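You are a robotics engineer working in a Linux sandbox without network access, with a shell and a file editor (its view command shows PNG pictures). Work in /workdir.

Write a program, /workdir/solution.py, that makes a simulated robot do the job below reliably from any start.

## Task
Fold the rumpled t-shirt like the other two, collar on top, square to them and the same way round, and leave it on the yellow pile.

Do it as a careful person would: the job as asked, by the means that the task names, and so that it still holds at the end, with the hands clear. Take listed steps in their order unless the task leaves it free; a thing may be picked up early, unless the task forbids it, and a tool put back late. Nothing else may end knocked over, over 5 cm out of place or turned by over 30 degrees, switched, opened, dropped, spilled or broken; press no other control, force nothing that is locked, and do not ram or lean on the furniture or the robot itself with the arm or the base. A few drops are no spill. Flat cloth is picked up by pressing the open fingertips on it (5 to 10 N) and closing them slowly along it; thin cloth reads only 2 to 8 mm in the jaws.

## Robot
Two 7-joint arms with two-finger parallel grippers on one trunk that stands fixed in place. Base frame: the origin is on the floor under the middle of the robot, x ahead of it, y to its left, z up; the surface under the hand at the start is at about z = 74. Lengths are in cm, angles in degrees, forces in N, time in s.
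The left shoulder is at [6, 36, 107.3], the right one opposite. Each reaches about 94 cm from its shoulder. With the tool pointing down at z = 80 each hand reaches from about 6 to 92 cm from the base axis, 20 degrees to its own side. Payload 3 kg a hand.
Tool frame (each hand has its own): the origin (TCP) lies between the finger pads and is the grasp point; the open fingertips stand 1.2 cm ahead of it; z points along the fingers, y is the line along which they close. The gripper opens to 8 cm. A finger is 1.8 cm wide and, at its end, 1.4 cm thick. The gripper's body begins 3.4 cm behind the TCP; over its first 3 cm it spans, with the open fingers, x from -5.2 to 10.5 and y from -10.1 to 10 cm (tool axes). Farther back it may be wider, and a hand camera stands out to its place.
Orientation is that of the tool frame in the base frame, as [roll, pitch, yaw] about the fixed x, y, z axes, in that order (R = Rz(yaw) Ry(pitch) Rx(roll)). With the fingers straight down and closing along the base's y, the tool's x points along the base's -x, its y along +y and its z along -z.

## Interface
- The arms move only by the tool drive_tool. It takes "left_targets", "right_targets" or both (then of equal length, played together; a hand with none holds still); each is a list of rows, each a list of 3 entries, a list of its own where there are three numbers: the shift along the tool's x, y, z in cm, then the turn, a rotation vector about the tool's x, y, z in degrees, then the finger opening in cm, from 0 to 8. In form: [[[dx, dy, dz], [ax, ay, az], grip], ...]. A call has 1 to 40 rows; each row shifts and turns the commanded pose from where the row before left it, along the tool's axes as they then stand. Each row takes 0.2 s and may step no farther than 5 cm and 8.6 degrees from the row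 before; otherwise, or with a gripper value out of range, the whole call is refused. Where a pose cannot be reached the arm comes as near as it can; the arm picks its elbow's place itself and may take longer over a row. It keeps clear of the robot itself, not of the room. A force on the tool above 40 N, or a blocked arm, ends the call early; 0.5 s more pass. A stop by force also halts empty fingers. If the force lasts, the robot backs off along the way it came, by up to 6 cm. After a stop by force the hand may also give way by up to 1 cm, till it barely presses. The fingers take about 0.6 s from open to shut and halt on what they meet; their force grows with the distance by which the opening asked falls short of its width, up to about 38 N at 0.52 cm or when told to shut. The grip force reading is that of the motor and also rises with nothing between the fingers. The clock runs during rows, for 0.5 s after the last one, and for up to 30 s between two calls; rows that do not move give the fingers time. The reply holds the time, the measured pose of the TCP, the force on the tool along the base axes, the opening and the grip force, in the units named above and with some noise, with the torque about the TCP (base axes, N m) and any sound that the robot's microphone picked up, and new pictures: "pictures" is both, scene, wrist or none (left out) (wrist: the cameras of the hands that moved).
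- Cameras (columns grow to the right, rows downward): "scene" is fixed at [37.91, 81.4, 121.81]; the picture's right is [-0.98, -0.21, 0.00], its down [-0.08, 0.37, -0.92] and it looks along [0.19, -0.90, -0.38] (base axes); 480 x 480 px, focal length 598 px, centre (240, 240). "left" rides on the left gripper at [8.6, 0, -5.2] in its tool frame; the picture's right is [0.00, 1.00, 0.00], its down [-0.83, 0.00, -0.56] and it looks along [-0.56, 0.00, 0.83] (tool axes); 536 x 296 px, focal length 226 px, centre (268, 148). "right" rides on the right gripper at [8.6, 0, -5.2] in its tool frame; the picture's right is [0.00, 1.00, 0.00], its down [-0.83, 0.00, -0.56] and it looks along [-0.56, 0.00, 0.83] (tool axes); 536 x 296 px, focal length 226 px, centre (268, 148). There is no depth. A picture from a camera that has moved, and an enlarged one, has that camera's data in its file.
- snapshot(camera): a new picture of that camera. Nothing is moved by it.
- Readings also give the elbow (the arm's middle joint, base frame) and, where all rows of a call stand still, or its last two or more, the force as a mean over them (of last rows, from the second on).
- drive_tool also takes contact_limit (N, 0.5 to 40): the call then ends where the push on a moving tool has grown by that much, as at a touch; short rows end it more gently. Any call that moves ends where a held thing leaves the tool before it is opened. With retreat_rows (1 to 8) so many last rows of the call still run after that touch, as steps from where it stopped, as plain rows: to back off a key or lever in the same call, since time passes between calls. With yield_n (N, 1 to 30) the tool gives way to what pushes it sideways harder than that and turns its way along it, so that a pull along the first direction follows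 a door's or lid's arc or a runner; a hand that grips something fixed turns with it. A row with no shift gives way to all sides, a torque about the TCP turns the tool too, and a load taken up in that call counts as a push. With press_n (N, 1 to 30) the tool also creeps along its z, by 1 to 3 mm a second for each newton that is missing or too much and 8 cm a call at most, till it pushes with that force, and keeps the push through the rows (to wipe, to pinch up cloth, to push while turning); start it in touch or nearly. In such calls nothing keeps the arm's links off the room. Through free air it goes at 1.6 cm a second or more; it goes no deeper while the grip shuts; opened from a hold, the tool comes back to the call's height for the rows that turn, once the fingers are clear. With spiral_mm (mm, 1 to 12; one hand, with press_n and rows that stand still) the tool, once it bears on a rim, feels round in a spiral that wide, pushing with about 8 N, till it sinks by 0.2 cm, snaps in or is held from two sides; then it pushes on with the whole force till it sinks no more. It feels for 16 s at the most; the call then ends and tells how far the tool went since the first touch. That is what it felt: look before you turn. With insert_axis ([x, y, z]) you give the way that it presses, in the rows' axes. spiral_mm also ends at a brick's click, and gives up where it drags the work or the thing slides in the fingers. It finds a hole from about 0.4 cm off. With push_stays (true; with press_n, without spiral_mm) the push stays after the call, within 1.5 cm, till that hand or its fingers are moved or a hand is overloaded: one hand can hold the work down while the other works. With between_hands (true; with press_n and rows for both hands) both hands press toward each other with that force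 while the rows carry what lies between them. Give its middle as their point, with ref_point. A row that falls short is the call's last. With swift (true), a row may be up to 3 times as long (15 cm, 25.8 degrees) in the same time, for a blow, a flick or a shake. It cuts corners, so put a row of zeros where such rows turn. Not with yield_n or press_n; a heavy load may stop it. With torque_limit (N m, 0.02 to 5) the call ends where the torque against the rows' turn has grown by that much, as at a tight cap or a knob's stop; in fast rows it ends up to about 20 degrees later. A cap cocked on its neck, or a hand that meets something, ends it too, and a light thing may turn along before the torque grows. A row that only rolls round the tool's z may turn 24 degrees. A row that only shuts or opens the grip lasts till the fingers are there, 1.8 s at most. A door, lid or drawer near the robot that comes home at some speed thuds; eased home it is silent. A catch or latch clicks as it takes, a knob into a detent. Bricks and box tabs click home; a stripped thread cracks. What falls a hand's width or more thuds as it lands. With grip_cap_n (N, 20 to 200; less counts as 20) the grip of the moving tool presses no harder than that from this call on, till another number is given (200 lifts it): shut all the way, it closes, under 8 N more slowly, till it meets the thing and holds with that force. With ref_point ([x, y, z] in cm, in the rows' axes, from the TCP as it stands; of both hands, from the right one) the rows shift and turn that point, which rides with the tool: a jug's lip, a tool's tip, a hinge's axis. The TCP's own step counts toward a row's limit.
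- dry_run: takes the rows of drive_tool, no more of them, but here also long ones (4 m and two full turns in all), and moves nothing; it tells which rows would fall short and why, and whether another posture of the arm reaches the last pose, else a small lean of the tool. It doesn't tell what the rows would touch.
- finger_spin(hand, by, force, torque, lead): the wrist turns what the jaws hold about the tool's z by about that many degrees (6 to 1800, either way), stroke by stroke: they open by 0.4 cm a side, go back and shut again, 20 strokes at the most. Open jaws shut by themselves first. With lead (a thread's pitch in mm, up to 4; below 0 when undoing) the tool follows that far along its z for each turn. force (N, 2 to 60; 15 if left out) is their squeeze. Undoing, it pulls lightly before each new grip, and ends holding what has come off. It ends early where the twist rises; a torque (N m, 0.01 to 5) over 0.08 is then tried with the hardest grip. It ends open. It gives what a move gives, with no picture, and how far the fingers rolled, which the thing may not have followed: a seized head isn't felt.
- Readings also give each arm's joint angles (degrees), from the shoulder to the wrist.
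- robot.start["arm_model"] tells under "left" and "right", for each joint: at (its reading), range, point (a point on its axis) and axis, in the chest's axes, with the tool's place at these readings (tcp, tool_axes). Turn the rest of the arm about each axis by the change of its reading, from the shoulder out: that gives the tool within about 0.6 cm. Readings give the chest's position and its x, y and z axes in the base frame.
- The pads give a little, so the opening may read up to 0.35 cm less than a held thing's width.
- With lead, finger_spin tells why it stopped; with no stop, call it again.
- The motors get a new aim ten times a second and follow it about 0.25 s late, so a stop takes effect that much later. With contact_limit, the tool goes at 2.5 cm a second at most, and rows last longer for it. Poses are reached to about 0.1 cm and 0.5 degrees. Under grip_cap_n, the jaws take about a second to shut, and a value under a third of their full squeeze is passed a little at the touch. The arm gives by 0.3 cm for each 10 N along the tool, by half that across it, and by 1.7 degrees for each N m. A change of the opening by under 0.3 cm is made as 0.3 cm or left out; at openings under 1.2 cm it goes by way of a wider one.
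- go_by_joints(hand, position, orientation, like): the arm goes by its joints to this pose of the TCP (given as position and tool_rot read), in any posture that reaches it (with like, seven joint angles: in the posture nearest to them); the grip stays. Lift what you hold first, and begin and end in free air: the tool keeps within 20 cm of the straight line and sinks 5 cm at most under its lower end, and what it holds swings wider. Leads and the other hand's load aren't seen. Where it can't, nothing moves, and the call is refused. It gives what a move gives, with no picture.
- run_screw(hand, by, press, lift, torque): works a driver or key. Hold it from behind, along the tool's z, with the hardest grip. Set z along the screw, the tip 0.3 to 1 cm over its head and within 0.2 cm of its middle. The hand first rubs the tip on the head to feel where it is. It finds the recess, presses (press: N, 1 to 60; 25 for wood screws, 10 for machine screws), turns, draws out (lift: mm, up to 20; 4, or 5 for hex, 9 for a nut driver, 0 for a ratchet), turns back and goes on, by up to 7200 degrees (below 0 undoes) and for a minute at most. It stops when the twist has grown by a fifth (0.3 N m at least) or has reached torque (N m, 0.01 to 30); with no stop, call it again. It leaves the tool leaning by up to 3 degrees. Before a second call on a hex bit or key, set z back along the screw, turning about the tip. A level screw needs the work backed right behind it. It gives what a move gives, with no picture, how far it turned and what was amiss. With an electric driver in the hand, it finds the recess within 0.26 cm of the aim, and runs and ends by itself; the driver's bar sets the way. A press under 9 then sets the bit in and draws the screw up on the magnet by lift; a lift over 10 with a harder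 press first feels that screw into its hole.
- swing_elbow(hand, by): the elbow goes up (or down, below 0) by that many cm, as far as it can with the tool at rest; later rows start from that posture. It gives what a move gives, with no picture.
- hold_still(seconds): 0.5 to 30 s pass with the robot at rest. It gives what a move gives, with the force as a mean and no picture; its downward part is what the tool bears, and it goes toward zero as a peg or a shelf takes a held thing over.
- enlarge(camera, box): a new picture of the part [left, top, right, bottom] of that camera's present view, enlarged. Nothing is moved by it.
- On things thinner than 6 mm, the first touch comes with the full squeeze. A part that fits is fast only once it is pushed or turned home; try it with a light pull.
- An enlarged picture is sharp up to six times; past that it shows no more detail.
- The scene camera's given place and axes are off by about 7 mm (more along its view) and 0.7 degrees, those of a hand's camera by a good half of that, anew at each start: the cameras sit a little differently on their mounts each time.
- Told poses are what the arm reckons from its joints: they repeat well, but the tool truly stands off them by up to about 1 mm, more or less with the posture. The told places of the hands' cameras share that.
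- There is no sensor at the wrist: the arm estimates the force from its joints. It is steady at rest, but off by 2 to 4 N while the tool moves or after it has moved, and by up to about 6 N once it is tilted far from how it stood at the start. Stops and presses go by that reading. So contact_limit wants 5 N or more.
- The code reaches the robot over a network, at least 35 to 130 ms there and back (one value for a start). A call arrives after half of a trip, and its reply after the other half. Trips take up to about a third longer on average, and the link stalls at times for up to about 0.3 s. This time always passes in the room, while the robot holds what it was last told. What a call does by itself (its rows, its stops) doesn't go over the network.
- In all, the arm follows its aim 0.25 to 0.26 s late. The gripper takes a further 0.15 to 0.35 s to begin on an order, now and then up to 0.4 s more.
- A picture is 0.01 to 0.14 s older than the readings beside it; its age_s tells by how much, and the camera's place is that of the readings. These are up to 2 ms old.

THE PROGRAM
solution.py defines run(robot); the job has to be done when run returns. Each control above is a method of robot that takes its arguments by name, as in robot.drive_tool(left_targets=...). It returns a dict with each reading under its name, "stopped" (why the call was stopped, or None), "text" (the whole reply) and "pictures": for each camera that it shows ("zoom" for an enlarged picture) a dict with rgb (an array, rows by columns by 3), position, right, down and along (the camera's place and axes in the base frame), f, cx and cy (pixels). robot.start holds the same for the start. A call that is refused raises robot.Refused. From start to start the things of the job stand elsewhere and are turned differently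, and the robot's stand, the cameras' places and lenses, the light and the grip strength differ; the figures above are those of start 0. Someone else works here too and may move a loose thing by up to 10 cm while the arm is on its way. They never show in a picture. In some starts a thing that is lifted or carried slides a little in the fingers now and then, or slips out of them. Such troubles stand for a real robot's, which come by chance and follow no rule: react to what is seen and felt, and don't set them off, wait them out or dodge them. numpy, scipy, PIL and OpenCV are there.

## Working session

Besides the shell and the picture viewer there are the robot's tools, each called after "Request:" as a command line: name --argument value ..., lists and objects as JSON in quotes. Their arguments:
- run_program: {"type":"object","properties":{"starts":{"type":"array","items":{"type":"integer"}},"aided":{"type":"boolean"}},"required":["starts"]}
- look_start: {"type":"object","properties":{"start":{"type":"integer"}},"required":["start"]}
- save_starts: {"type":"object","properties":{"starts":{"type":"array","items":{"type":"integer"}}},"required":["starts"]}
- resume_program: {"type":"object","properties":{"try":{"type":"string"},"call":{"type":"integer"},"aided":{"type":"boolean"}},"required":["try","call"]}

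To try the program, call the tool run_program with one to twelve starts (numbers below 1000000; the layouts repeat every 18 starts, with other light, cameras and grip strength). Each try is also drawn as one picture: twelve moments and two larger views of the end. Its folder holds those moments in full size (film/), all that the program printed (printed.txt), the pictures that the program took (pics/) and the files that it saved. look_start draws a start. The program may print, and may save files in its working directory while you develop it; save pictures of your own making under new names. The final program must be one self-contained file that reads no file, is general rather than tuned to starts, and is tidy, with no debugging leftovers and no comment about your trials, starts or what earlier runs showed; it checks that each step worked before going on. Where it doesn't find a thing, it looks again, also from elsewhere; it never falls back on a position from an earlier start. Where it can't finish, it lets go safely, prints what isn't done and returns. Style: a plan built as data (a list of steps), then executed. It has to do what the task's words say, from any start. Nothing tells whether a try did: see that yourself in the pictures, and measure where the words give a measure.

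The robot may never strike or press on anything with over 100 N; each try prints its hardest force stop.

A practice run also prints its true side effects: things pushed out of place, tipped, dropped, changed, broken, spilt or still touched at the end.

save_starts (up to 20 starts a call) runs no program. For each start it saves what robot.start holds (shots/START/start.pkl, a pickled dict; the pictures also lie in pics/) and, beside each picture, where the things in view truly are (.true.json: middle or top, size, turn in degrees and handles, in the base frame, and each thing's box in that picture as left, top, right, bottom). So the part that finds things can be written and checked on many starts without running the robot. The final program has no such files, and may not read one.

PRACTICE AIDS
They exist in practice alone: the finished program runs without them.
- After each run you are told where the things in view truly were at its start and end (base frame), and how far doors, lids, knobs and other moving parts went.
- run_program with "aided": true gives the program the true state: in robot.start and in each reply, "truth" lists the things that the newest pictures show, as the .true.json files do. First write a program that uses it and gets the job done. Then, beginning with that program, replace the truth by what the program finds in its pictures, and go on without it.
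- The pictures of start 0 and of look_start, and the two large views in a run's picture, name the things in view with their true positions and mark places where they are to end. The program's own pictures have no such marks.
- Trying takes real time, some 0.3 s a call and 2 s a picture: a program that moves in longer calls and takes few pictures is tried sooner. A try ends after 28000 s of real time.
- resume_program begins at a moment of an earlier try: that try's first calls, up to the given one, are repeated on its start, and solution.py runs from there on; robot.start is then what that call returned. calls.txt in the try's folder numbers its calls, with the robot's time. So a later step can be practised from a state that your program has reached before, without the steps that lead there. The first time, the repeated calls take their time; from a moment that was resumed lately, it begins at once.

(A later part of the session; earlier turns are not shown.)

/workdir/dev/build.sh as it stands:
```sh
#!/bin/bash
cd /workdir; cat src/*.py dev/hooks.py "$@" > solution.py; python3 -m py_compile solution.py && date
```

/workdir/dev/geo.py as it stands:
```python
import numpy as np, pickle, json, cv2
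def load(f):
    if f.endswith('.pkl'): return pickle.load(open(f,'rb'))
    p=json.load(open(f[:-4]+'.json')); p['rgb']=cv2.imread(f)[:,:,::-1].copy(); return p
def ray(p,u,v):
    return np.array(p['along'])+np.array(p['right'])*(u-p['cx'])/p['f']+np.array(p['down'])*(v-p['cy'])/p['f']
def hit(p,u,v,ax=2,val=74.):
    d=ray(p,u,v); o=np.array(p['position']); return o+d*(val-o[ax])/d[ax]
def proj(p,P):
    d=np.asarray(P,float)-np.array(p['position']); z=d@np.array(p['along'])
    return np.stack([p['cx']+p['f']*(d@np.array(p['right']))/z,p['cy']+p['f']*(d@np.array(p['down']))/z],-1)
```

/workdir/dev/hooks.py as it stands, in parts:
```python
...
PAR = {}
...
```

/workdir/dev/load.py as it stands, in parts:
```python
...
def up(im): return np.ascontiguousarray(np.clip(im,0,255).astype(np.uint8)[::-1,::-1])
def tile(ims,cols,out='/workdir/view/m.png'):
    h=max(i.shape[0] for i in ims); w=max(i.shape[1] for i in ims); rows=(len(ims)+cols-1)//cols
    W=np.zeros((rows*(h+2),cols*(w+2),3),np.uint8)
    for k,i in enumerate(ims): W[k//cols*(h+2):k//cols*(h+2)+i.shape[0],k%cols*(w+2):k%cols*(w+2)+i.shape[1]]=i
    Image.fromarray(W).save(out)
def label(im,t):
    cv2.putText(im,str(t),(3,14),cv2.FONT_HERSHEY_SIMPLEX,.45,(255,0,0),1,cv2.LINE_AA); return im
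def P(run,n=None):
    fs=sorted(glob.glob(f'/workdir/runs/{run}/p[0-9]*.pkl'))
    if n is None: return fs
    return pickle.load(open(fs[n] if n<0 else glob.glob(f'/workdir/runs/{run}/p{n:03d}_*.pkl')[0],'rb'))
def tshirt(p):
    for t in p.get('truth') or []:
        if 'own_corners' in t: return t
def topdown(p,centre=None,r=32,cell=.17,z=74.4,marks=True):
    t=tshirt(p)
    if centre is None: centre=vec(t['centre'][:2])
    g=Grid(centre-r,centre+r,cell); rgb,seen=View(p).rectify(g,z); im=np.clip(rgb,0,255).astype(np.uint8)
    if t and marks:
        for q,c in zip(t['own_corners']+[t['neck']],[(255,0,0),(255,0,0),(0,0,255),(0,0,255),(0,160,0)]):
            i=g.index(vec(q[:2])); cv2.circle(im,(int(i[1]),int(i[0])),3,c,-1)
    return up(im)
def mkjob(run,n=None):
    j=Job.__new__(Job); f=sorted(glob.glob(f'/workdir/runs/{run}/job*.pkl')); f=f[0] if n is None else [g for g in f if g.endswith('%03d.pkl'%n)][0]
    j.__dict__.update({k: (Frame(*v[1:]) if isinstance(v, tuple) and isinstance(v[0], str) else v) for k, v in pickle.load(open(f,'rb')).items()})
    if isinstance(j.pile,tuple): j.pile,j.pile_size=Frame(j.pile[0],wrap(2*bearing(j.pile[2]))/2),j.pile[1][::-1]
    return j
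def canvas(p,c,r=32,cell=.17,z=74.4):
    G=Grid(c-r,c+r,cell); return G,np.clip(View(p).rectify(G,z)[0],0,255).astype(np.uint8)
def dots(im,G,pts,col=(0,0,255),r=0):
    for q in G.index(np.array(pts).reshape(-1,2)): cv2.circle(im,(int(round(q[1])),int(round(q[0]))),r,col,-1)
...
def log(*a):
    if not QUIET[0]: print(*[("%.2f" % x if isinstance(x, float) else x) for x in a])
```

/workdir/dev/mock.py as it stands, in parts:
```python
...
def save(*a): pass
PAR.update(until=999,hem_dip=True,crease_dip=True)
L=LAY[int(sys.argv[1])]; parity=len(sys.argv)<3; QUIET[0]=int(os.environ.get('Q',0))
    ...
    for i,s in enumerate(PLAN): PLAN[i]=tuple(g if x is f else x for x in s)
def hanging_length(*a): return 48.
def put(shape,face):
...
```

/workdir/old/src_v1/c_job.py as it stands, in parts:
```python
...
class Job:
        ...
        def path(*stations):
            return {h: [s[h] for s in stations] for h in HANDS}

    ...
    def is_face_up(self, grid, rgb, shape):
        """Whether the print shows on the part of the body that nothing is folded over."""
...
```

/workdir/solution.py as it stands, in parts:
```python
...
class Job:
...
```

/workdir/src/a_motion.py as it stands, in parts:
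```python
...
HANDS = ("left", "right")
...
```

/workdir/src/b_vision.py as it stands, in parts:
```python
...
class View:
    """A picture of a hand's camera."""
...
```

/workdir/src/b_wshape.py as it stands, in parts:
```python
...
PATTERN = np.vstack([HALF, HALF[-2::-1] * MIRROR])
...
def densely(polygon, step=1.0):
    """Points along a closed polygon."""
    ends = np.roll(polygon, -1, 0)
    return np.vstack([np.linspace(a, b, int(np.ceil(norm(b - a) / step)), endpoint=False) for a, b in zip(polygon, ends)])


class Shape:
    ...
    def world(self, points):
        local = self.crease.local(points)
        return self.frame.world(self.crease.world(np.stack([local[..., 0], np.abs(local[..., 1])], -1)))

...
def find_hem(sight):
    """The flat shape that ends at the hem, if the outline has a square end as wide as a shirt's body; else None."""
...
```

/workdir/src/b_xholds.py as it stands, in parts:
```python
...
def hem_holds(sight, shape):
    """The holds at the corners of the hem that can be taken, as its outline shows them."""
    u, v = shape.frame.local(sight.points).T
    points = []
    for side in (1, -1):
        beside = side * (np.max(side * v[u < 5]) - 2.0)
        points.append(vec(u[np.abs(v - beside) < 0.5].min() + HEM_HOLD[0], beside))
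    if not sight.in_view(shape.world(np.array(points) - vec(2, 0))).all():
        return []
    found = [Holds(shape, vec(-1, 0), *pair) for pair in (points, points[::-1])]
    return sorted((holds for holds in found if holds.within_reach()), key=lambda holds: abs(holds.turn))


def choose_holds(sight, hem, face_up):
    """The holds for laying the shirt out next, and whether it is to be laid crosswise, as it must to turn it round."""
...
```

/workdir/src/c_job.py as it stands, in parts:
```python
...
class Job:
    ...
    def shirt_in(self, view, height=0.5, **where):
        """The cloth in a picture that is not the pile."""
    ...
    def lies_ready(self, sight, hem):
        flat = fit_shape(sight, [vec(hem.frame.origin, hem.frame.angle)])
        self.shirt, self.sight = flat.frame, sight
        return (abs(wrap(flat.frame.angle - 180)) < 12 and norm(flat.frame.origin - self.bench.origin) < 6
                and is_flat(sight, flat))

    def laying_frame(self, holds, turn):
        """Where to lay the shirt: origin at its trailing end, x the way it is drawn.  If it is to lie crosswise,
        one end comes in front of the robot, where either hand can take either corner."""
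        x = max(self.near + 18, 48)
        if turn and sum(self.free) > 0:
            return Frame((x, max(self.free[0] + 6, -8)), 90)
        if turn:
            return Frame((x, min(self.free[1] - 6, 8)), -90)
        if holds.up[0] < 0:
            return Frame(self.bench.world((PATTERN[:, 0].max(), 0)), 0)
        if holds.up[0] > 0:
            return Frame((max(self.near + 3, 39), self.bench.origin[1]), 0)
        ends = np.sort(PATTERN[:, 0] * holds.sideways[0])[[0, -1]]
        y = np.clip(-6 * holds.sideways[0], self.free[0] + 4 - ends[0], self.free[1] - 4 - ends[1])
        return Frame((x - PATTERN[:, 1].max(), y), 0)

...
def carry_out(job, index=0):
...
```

```bash
cd /workdir && sed -i 's/np.array(points) - vec(2, 0)/np.array(points) - vec(1.4, 0)/' src/b_xholds.py && sed -i 's/Frame((max(self.near + 3, 39), self.bench/Frame((max(self.near + 5, 39), self.bench/' src/c_job.py && sed -i 's/PAR.update(until=999,hem_dip=True,crease_dip=True)/PAR.update(until=999,bite=2.4)/; s/def hanging_length(\*a): return 48\./def hanging_length(*a): return 49./' dev/mock.py && for l in 0 8 15; do Q=1 python3 dev/mock.py $l 2>&1 | tail -6 | cut -c1-200; done; Q=1 python3 dev/mock.py 0 x | tail -5| cut -c1-200
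cat > dev/fits.py <<'E'
# fits.py RUN [tags] : hold choice on every overview of the lay_flat step
exec(open('/workdir/dev/load.py').read()); QUIET[0]=1
import time
def states(run):
    for d in sorted(glob.glob(f'/workdir/runs/{run}_*'),key=lambda d:int(d.split('start')[1])):
        r=os.path.basename(d); L=open(d+'/log.txt').read().split('\n')
        for i,l in enumerate(L):
            m=re.match(r'SHOW #(\d+) \d',l)
            if m and any(x.startswith('shape') for x in L[i+1:i+4]): yield r,int(m[1])
if __name__=='__main__':
  ims=[]; only=[a for a in sys.argv[2:]]
  for r,n in states(sys.argv[1]):
    tag='%s#%d'%(r.split('start')[1],n)
    if only and tag not in only: continue
    j=mkjob(r,n); p=P(r,n); s=j.shirt_in(View(p)); hem=find_hem(s); fu=hem and is_face_up(s,hem)
    G,im=canvas(p,s.points.mean(0),30,.2 if only else .25); txt=''
    if fu is False and j.lies_ready(s,hem): txt='READY'; dots(im,G,j.shirt.world(densely(PATTERN,.5)),(0,0,255))
    else:
      try:
        hs,turn=choose_holds(s,hem,fu); txt='%s %s'%(hs.up,'T'*turn)
        for h,c in zip(HANDS,((255,0,0),(0,150,0))): dots(im,G,hs.places[h],c,3)
      except Undone: txt='none'
    ims.append(label(up(im),'%s %s %s'%(tag,txt,fu)))
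  tile(ims,5 if only else 8)
E
time python3 dev/fits.py 027
```

```text
sim time 187
sim time 165
sim time 206
sim time 165
real	0m24.343s
user	0m24.322s
sys	0m0.284s
```

View /workdir/view/m.png

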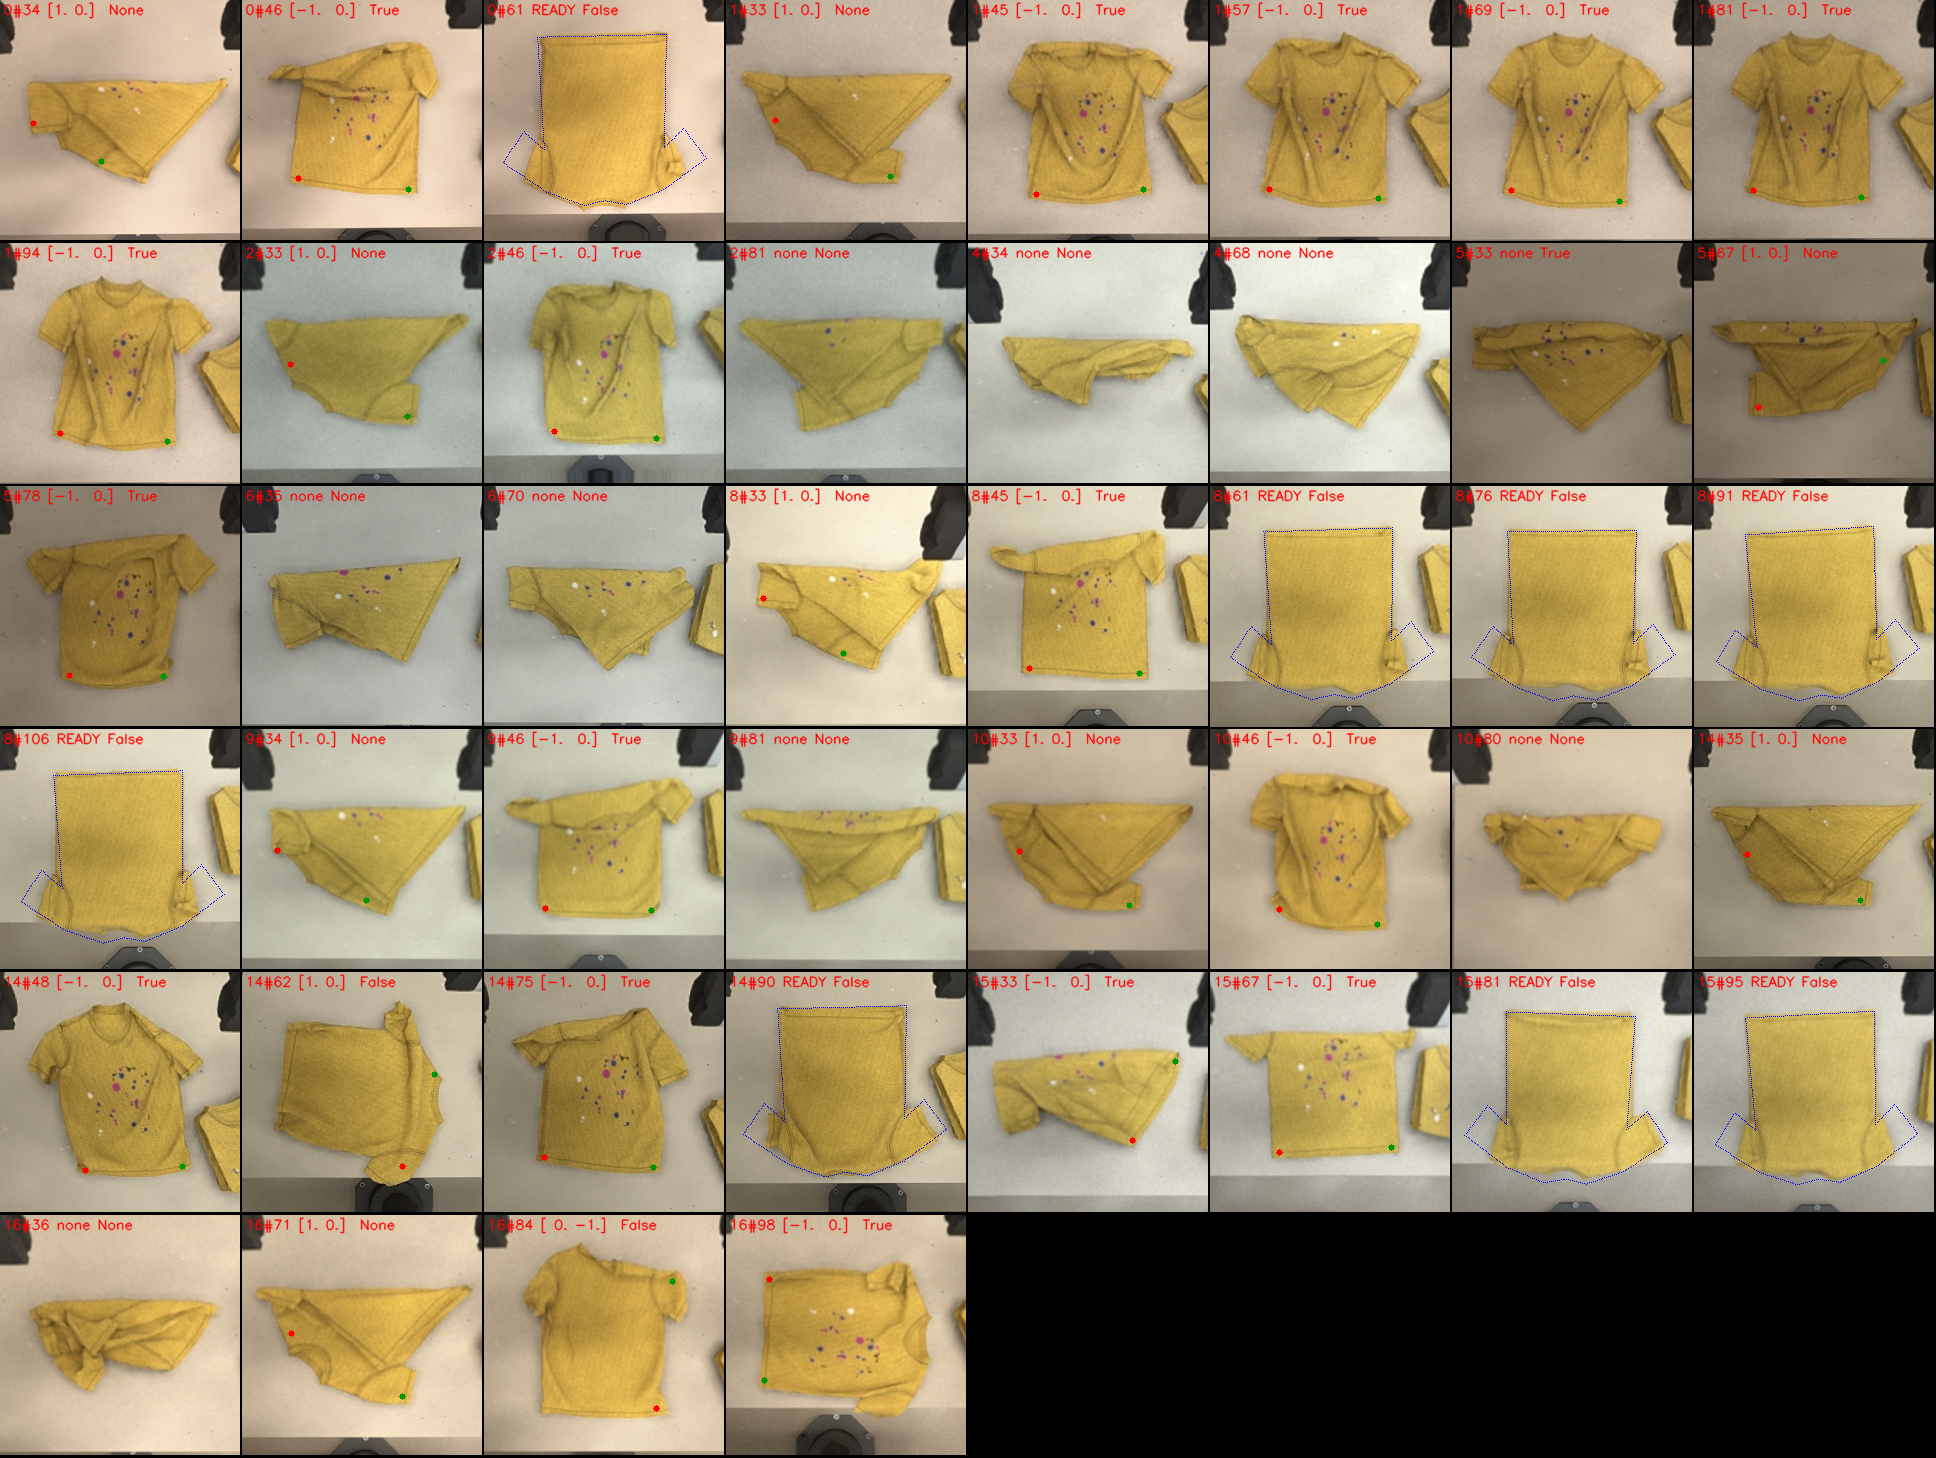

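```bash
cd /workdir && cat > dev/e14.py <<'E'
def run(robot):
    global SETBACKS
    SETBACKS = 5
    rng = np.random.default_rng(int(abs(robot.start["left_position"][0]) * 100 + abs(robot.start["right_position"][1]) * 1000))
    PAR.update(bite=float(rng.choice([1.8, 2.4, 3.0])), until=200)
    log("PAR", PAR)
    try:
        carry_out(Job(robot))
    except Exception:
        log(traceback.format_exc())
E
cat > dev/st.sh <<'E'
#!/bin/bash
# story of each start in a batch
for d in $(ls -d /workdir/runs/$1_start* | sort -t t -k3 -n -V); do echo "== ${d##*/}"; grep -E "${2:-^(PAR|SETBACK|lay |flat\?|Traceback|first fold|measure|length|taut|SHOW.*end|.*Error)|!!}" $d/log.txt | grep -v "arm can: row 1'" | sed -E 's/array//g; s/np.float64//g; s/([0-9]\.[0-9])[0-9]+/\1/g; s/; the commanded pose is now the measured one//' | sed -E "s/\{'left'.*turn/ turn/; s/stopped in row/row/; s/ hand out of reach, approached as far as the arm can/ OOR/" | cut -c1-${W:-150}; done
E
chmod +x dev/st.sh; dev/build.sh dev/e14.py
```

```text
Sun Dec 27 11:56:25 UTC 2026
```

Request:
run_program --starts '[0,1,2,4,5,6,8,9,10,14,15,16]' --aided true

```text
start 0: the program ran to its end; ended at 234 s after 128 calls; force stops 0; side effects: none; picture: runs/028_start0/film.png
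truly, at the start (base frame, cm): yellow pile top [52.2, -29.4, 78.0], turned -122.0 degrees; yellow t-shirt middle [70.3, 33.3, 76.2], its own corners (two of the hem, then the upper outer ends) [[75.0, 36.3, 74.3], [69.9, 32.7, 74.2], [66.2, 39.0, 74.1], [76.2, 22.5, 74.2]], the middle of its top edge [66.2, 29.2, 74.2], 22% lying open; yellow pile middle [51.5, -29.6, 77.1], turned -121.0 degrees; folded yellow t-shirt middle [52.4, -29.3, 75.0], turned -123.0 degrees
truly, at the end (base frame, cm): yellow pile top [52.2, -29.4, 78.0], turned -122.0 degrees; yellow t-shirt middle [58.7, 6.4, 74.7], its own corners (two of the hem, then the upper outer ends) [[48.4, 6.4, 74.2], [58.7, -15.7, 75.3], [42.9, -7.1, 75.1], [69.7, 31.6, 75.3]], the middle of its top edge [49.9, 17.0, 74.2], 59% lying open; yellow pile middle [51.5, -29.6, 77.1], turned -121.0 degrees; folded yellow t-shirt middle [52.4, -29.3, 75.0], turned -123.0 degrees
time

start 1: the program ran to its end; ended at 306 s after 180 calls; force stops 0; side effects: none; picture: runs/028_start1/film.png
truly, at the start (base frame, cm): yellow pile top [55.3, -21.4, 78.0], turned -63.0 degrees; yellow t-shirt middle [68.4, 38.2, 76.2], its own corners (two of the hem, then the upper outer ends) [[72.7, 41.8, 74.3], [68.1, 37.6, 74.2], [63.6, 43.4, 74.1], [75.5, 28.2, 74.2]], the middle of its top edge [64.8, 33.7, 74.2], 22% lying open; yellow pile middle [55.0, -22.1, 77.1], turned -61.0 degrees; folded yellow t-shirt middle [55.7, -21.6, 75.0], turned -64.0 degrees
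truly, at the end (base frame, cm): yellow pile top [54.8, -23.0, 78.0], turned -70.0 degrees; yellow t-shirt middle [53.8, 14.8, 74.8], its own corners (two of the hem, then the upper outer ends) [[74.8, 16.0, 75.4], [72.6, 8.4, 74.9], [46.1, 20.0, 75.7], [40.1, 18.7, 74.5]], the middle of its top edge [34.1, 15.8, 74.2], 55% lying open; folded yellow t-shirt middle [55.6, -21.8, 75.0], turned -66.0 degrees; yellow pile middle [54.5, -23.6, 77.1], turned -68.0 degrees
time

start 2: the program ran to its end; ended at 228 s after 133 calls; force stops 0; side effects: none; picture: runs/028_start2/film.png
truly, at the start (base frame, cm): yellow pile top [64.1, -37.7, 78.0], turned -59.0 degrees; yellow t-shirt middle [70.8, 23.4, 76.2], its own corners (two of the hem, then the upper outer ends) [[75.8, 25.9, 74.3], [70.4, 22.8, 74.2], [67.3, 29.5, 74.1], [75.6, 12.1, 74.2]], the middle of its top edge [66.3, 19.8, 74.2], 22% lying open; yellow pile middle [64.0, -38.4, 77.1], turned -57.0 degrees; folded yellow t-shirt middle [64.5, -37.8, 75.0], turned -60.0 degrees
truly, at the end (base frame, cm): yellow pile top [64.1, -37.7, 78.0], turned -59.0 degrees; yellow t-shirt middle [55.2, -0.4, 74.6], its own corners (two of the hem, then the upper outer ends) [[77.1, 12.1, 74.4], [77.9, -6.0, 75.8], [41.9, -4.4, 74.8], [41.8, 15.5, 74.1]], the middle of its top edge [35.9, -2.3, 74.3], 72% lying open; yellow pile middle [64.0, -38.4, 77.1], turned -57.0 degrees; folded yellow t-shirt middle [64.5, -37.8, 75.0], turned -60.0 degrees
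time

start 4: the program ran to its end; ended at 297 s after 170 calls; force stops 0; side effects: none; picture: runs/028_start4/film.png
truly, at the start (base frame, cm): yellow pile top [60.9, -35.6, 78.0], turned -63.0 degrees; yellow t-shirt middle [74.3, 27.3, 76.2], its own corners (two of the hem, then the upper outer ends) [[79.3, 29.7, 74.3], [73.9, 26.7, 74.2], [70.9, 33.5, 74.1], [78.9, 15.9, 74.1]], the middle of its top edge [69.8, 23.8, 74.2], 22% lying open; yellow pile middle [60.7, -36.2, 77.1], turned -62.0 degrees; folded yellow t-shirt middle [61.3, -35.7, 75.0], turned -64.0 degrees
truly, at the end (base frame, cm): yellow pile top [60.9, -35.6, 78.0], turned -63.0 degrees; yellow t-shirt middle [57.5, -37.6, 79.3], its own corners (two of the hem, then the upper outer ends) [[60.3, -26.1, 78.5], [66.8, -39.0, 79.1], [62.9, -37.5, 79.2], [63.7, -34.9, 80.0]], the middle of its top edge [68.7, -32.7, 78.3], 33% lying open; yellow pile middle [60.7, -36.2, 77.1], turned -62.0 degrees; folded yellow t-shirt middle [61.3, -35.7, 75.0], turned -64.0 degrees

start 5: the program ran to its end; ended at 218 s after 125 calls; force stops 0; side effects: none; picture: runs/028_start5/film.png
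truly, at the start (base frame, cm): yellow pile top [51.8, -33.5, 78.0], turned -86.0 degrees; yellow t-shirt middle [64.2, 20.4, 76.2], its own corners (two of the hem, then the upper outer ends) [[69.6, 21.8, 74.3], [63.7, 20.0, 74.2], [62.2, 27.1, 74.1], [66.4, 8.3, 74.2]], the middle of its top edge [59.1, 17.9, 74.2], 22% lying open; yellow pile middle [51.3, -34.0, 77.1], turned -85.0 degrees; folded yellow t-shirt middle [52.5, -33.2, 75.0], turned -87.0 degrees
truly, at the end (base frame, cm): yellow pile top [51.9, -33.6, 78.0], turned -89.0 degrees; yellow t-shirt middle [60.1, 4.7, 74.6], its own corners (two of the hem, then the upper outer ends) [[39.6, 19.6, 75.1], [40.1, -9.8, 74.6], [69.0, -17.6, 75.9], [70.4, 26.8, 74.3]], the middle of its top edge [63.5, 4.3, 74.6], 77% lying open; yellow pile middle [51.4, -34.1, 77.1], turned -87.0 degrees; folded yellow t-shirt middle [52.5, -33.2, 75.0], turned -87.0 degrees
time

start 6: the program ran to its end; ended at 228 s after 135 calls; force stops 0; side effects: none; picture: runs/028_start6/film.png
truly, at the start (base frame, cm): yellow pile top [58.0, -18.0, 78.0], turned -107.0 degrees; yellow t-shirt middle [73.0, 36.0, 76.2], its own corners (two of the hem, then the upper outer ends) [[78.3, 37.9, 74.3], [72.6, 35.5, 74.2], [70.3, 42.5, 74.1], [76.3, 24.2, 74.1]], the middle of its top edge [68.1, 33.0, 74.2], 22% lying open; yellow pile middle [57.4, -18.3, 77.1], turned -106.0 degrees; folded yellow t-shirt middle [58.4, -18.2, 75.0], turned -109.0 degrees
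truly, at the end (base frame, cm): yellow pile top [58.1, -18.2, 78.0], turned -109.0 degrees; yellow t-shirt middle [54.5, -16.6, 79.4], its own corners (two of the hem, then the upper outer ends) [[62.1, -13.3, 78.9], [57.9, -24.1, 78.8], [60.1, -16.1, 79.8], [62.3, -16.6, 79.9]], the middle of its top edge [67.0, -20.3, 78.4], 32% lying open; yellow pile middle [57.4, -18.4, 77.1], turned -107.0 degrees; folded yellow t-shirt middle [58.4, -18.3, 75.0], turned -109.0 degrees

start 8: the program ran to its end; ended at 204 s after 115 calls; force stops 0; side effects: none; picture: runs/028_start8/film.png
truly, at the start (base frame, cm): yellow pile top [63.7, -21.2, 78.0], turned -82.0 degrees; yellow t-shirt middle [78.3, 34.7, 76.2], its own corners (two of the hem, then the upper outer ends) [[82.3, 38.6, 74.3], [78.1, 34.1, 74.2], [73.2, 39.6, 74.1], [86.2, 25.3, 74.2]], the middle of its top edge [75.1, 29.9, 74.2], 22% lying open; yellow pile middle [63.2, -21.7, 77.1], turned -80.0 degrees; folded yellow t-shirt middle [64.3, -20.5, 75.0], turned -83.0 degrees
truly, at the end (base frame, cm): yellow pile top [64.2, -21.2, 78.0], turned -105.0 degrees; yellow t-shirt middle [58.8, 12.0, 74.2], its own corners (two of the hem, then the upper outer ends) [[79.6, 27.6, 75.6], [58.5, 31.6, 74.2], [39.0, 10.8, 66.8], [74.1, -6.5, 74.5]], the middle of its top edge [52.1, -6.0, 74.2], 89% lying open; yellow pile middle [63.6, -21.5, 77.1], turned -104.0 degrees; folded yellow t-shirt middle [64.5, -21.7, 75.0], turned -101.0 degrees
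time

start 9: the program ran to its end; ended at 266 s after 143 calls; force stops 0; side effects: none; picture: runs/028_start9/film.png
truly, at the start (base frame, cm): yellow pile top [66.2, -30.8, 78.0], turned -87.0 degrees; yellow t-shirt middle [76.0, 33.2, 76.2], its own corners (two of the hem, then the upper outer ends) [[81.3, 34.8, 74.3], [75.5, 32.7, 74.2], [73.6, 39.8, 74.1], [78.7, 21.2, 74.2]], the middle of its top edge [70.9, 30.3, 74.2], 22% lying open; yellow pile middle [65.7, -31.3, 77.1], turned -85.0 degrees; folded yellow t-shirt middle [66.9, -30.6, 75.0], turned -88.0 degrees
truly, at the end (base frame, cm): yellow pile top [65.8, -32.1, 78.0], turned -91.0 degrees; yellow t-shirt middle [62.3, -30.9, 79.2], its own corners (two of the hem, then the upper outer ends) [[68.6, -21.7, 75.7], [67.4, -38.1, 79.4], [68.8, -32.9, 78.8], [67.6, -31.8, 79.5]], the middle of its top edge [75.8, -29.6, 78.3], 33% lying open; yellow pile middle [65.3, -32.5, 77.1], turned -90.0 degrees; folded yellow t-shirt middle [66.3, -31.2, 75.0], turned -87.0 degrees

start 10: the program ran to its end; ended at 280 s after 161 calls; force stops 0; side effects: none; picture: runs/028_start10/film.png
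truly, at the start (base frame, cm): yellow pile top [58.1, -43.1, 78.0], turned -87.0 degrees; yellow t-shirt middle [67.7, 16.2, 76.2], its own corners (two of the hem, then the upper outer ends) [[73.3, 16.5, 74.3], [67.1, 15.9, 74.2], [67.0, 23.2, 74.1], [67.4, 3.9, 74.2]], the middle of its top edge [62.1, 14.7, 74.2], 22% lying open; yellow pile middle [57.6, -43.6, 77.1], turned -86.0 degrees; folded yellow t-shirt middle [58.9, -43.0, 75.0], turned -89.0 degrees
truly, at the end (base frame, cm): yellow pile top [58.1, -43.1, 78.0], turned -87.0 degrees; yellow t-shirt middle [53.8, -41.7, 79.1], its own corners (two of the hem, then the upper outer ends) [[61.5, -32.0, 75.3], [59.9, -49.6, 78.5], [59.7, -40.9, 78.9], [57.8, -44.0, 78.7]], the middle of its top edge [66.8, -38.9, 78.3], 31% lying open; yellow pile middle [57.6, -43.6, 77.1], turned -86.0 degrees; folded yellow t-shirt middle [58.9, -43.0, 75.0], turned -89.0 degrees

start 14: the program ran to its end; ended at 264 s after 142 calls; force stops 0; side effects: none; picture: runs/028_start14/film.png
truly, at the start (base frame, cm): yellow pile top [48.3, -18.0, 78.0], turned -70.0 degrees; yellow t-shirt middle [64.1, 38.1, 76.2], its own corners (two of the hem, then the upper outer ends) [[68.9, 40.9, 74.3], [63.8, 37.5, 74.2], [60.2, 44.0, 74.1], [69.6, 27.1, 74.1]], the middle of its top edge [59.9, 34.2, 74.2], 22% lying open; yellow pile middle [48.0, -18.6, 77.1], turned -69.0 degrees; folded yellow t-shirt middle [48.8, -17.8, 75.0], turned -72.0 degrees
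truly, at the end (base frame, cm): yellow pile top [48.3, -18.0, 78.0], turned -70.0 degrees; yellow t-shirt middle [45.5, 17.8, 74.7], its own corners (two of the hem, then the upper outer ends) [[67.7, 29.8, 75.2], [66.7, 12.2, 75.5], [33.5, 13.8, 76.2], [36.1, 37.1, 74.4]], the middle of its top edge [25.0, 16.2, 74.2], 70% lying open; yellow pile middle [48.0, -18.6, 77.1], turned -69.0 degrees; folded yellow t-shirt middle [48.8, -17.8, 75.0], turned -72.0 degrees
time

start 15: the program ran to its end; ended at 229 s after 128 calls; force stops 0; side effects: none; picture: runs/028_start15/film.png
truly, at the start (base frame, cm): yellow pile top [66.1, -33.2, 78.0], turned -99.0 degrees; yellow t-shirt middle [81.4, 20.5, 76.2], its own corners (two of the hem, then the upper outer ends) [[86.7, 22.1, 74.3], [80.9, 20.0, 74.2], [78.9, 27.1, 74.1], [84.2, 8.5, 74.1]], the middle of its top edge [76.3, 17.6, 74.2], 22% lying open; yellow pile middle [65.5, -33.6, 77.1], turned -98.0 degrees; folded yellow t-shirt middle [66.5, -34.0, 75.0], turned -100.0 degrees
truly, at the end (base frame, cm): yellow pile top [66.1, -33.2, 78.0], turned -99.0 degrees; yellow t-shirt middle [62.0, -32.5, 79.6], its own corners (two of the hem, then the upper outer ends) [[66.8, -26.7, 78.6], [64.1, -36.6, 79.2], [68.2, -34.7, 78.3], [69.7, -32.8, 79.5]], the middle of its top edge [74.7, -33.6, 78.4], 33% lying open; yellow pile middle [65.5, -33.6, 77.1], turned -98.0 degrees; folded yellow t-shirt middle [66.5, -34.0, 75.0], turned -100.0 degrees

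start 16: the program ran to its end; ended at 311 s after 185 calls; force stops 0; side effects: none; picture: runs/028_start16/film.png
truly, at the start (base frame, cm): yellow pile top [48.8, -39.9, 78.0], turned -68.0 degrees; yellow t-shirt middle [64.3, 25.8, 76.2], its own corners (two of the hem, then the upper outer ends) [[69.8, 26.7, 74.3], [63.7, 25.3, 74.2], [62.8, 32.6, 74.1], [65.5, 13.5, 74.2]], the middle of its top edge [58.9, 23.6, 74.2], 22% lying open; yellow pile middle [48.5, -40.6, 77.1], turned -67.0 degrees; folded yellow t-shirt middle [49.2, -39.8, 75.0], turned -70.0 degrees
truly, at the end (base frame, cm): yellow pile top [48.7, -39.9, 78.0], turned -68.0 degrees; yellow t-shirt middle [46.0, -41.8, 79.4], its own corners (two of the hem, then the upper outer ends) [[47.9, -33.1, 78.9], [53.3, -45.9, 79.8], [53.1, -39.7, 78.4], [51.1, -41.8, 79.1]], the middle of its top edge [57.7, -34.9, 78.3], 33% lying open; yellow pile middle [48.4, -40.6, 77.1], turned -67.0 degrees; folded yellow t-shirt middle [49.2, -39.8, 75.0], turned -70.0 degrees
time
```

```bash
cd /workdir && dev/st.sh 028 | awk '/^length/{printf "L%s ", $2; next} /^taut/{printf "T(%s+%s %s) ", $2,$3,($4=="None"?"free":""); next} {print}' | cut -c1-230
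```

```text
sort: options '-nV' are incompatible
```

```bash
cd /workdir && cat > dev/shapes.py <<'E'
exec(open('/workdir/dev/load.py').read())
# every overview of a run, top-down, one row per start
run=sys.argv[1]; cell=float(sys.argv[2]) if len(sys.argv)>2 else .3; cols=int(sys.argv[3]) if len(sys.argv)>3 else 10
want=sys.argv[4:]
ims=[]
for d in sorted(glob.glob(f'/workdir/runs/{run}_*'),key=lambda d:int(d.split('start')[1])):
    r=os.path.basename(d)
    if want and r.split('start')[1] not in want: continue
    for l in open(d+'/log.txt'):
        m=re.match(r'(SHAPE|SHOW) #(\d+) ?(\S*)',l)
        if m and m[3]!='pick':
            p=P(r,int(m[2]))
            if tshirt(p): ims.append(label(topdown(p,cell=cell,r=29),'s%s #%s'%(r.split('start')[1],m[2])))
tile(ims,cols)
E
python3 dev/shapes.py 028 0.3 10
```

```text
(no output)
```

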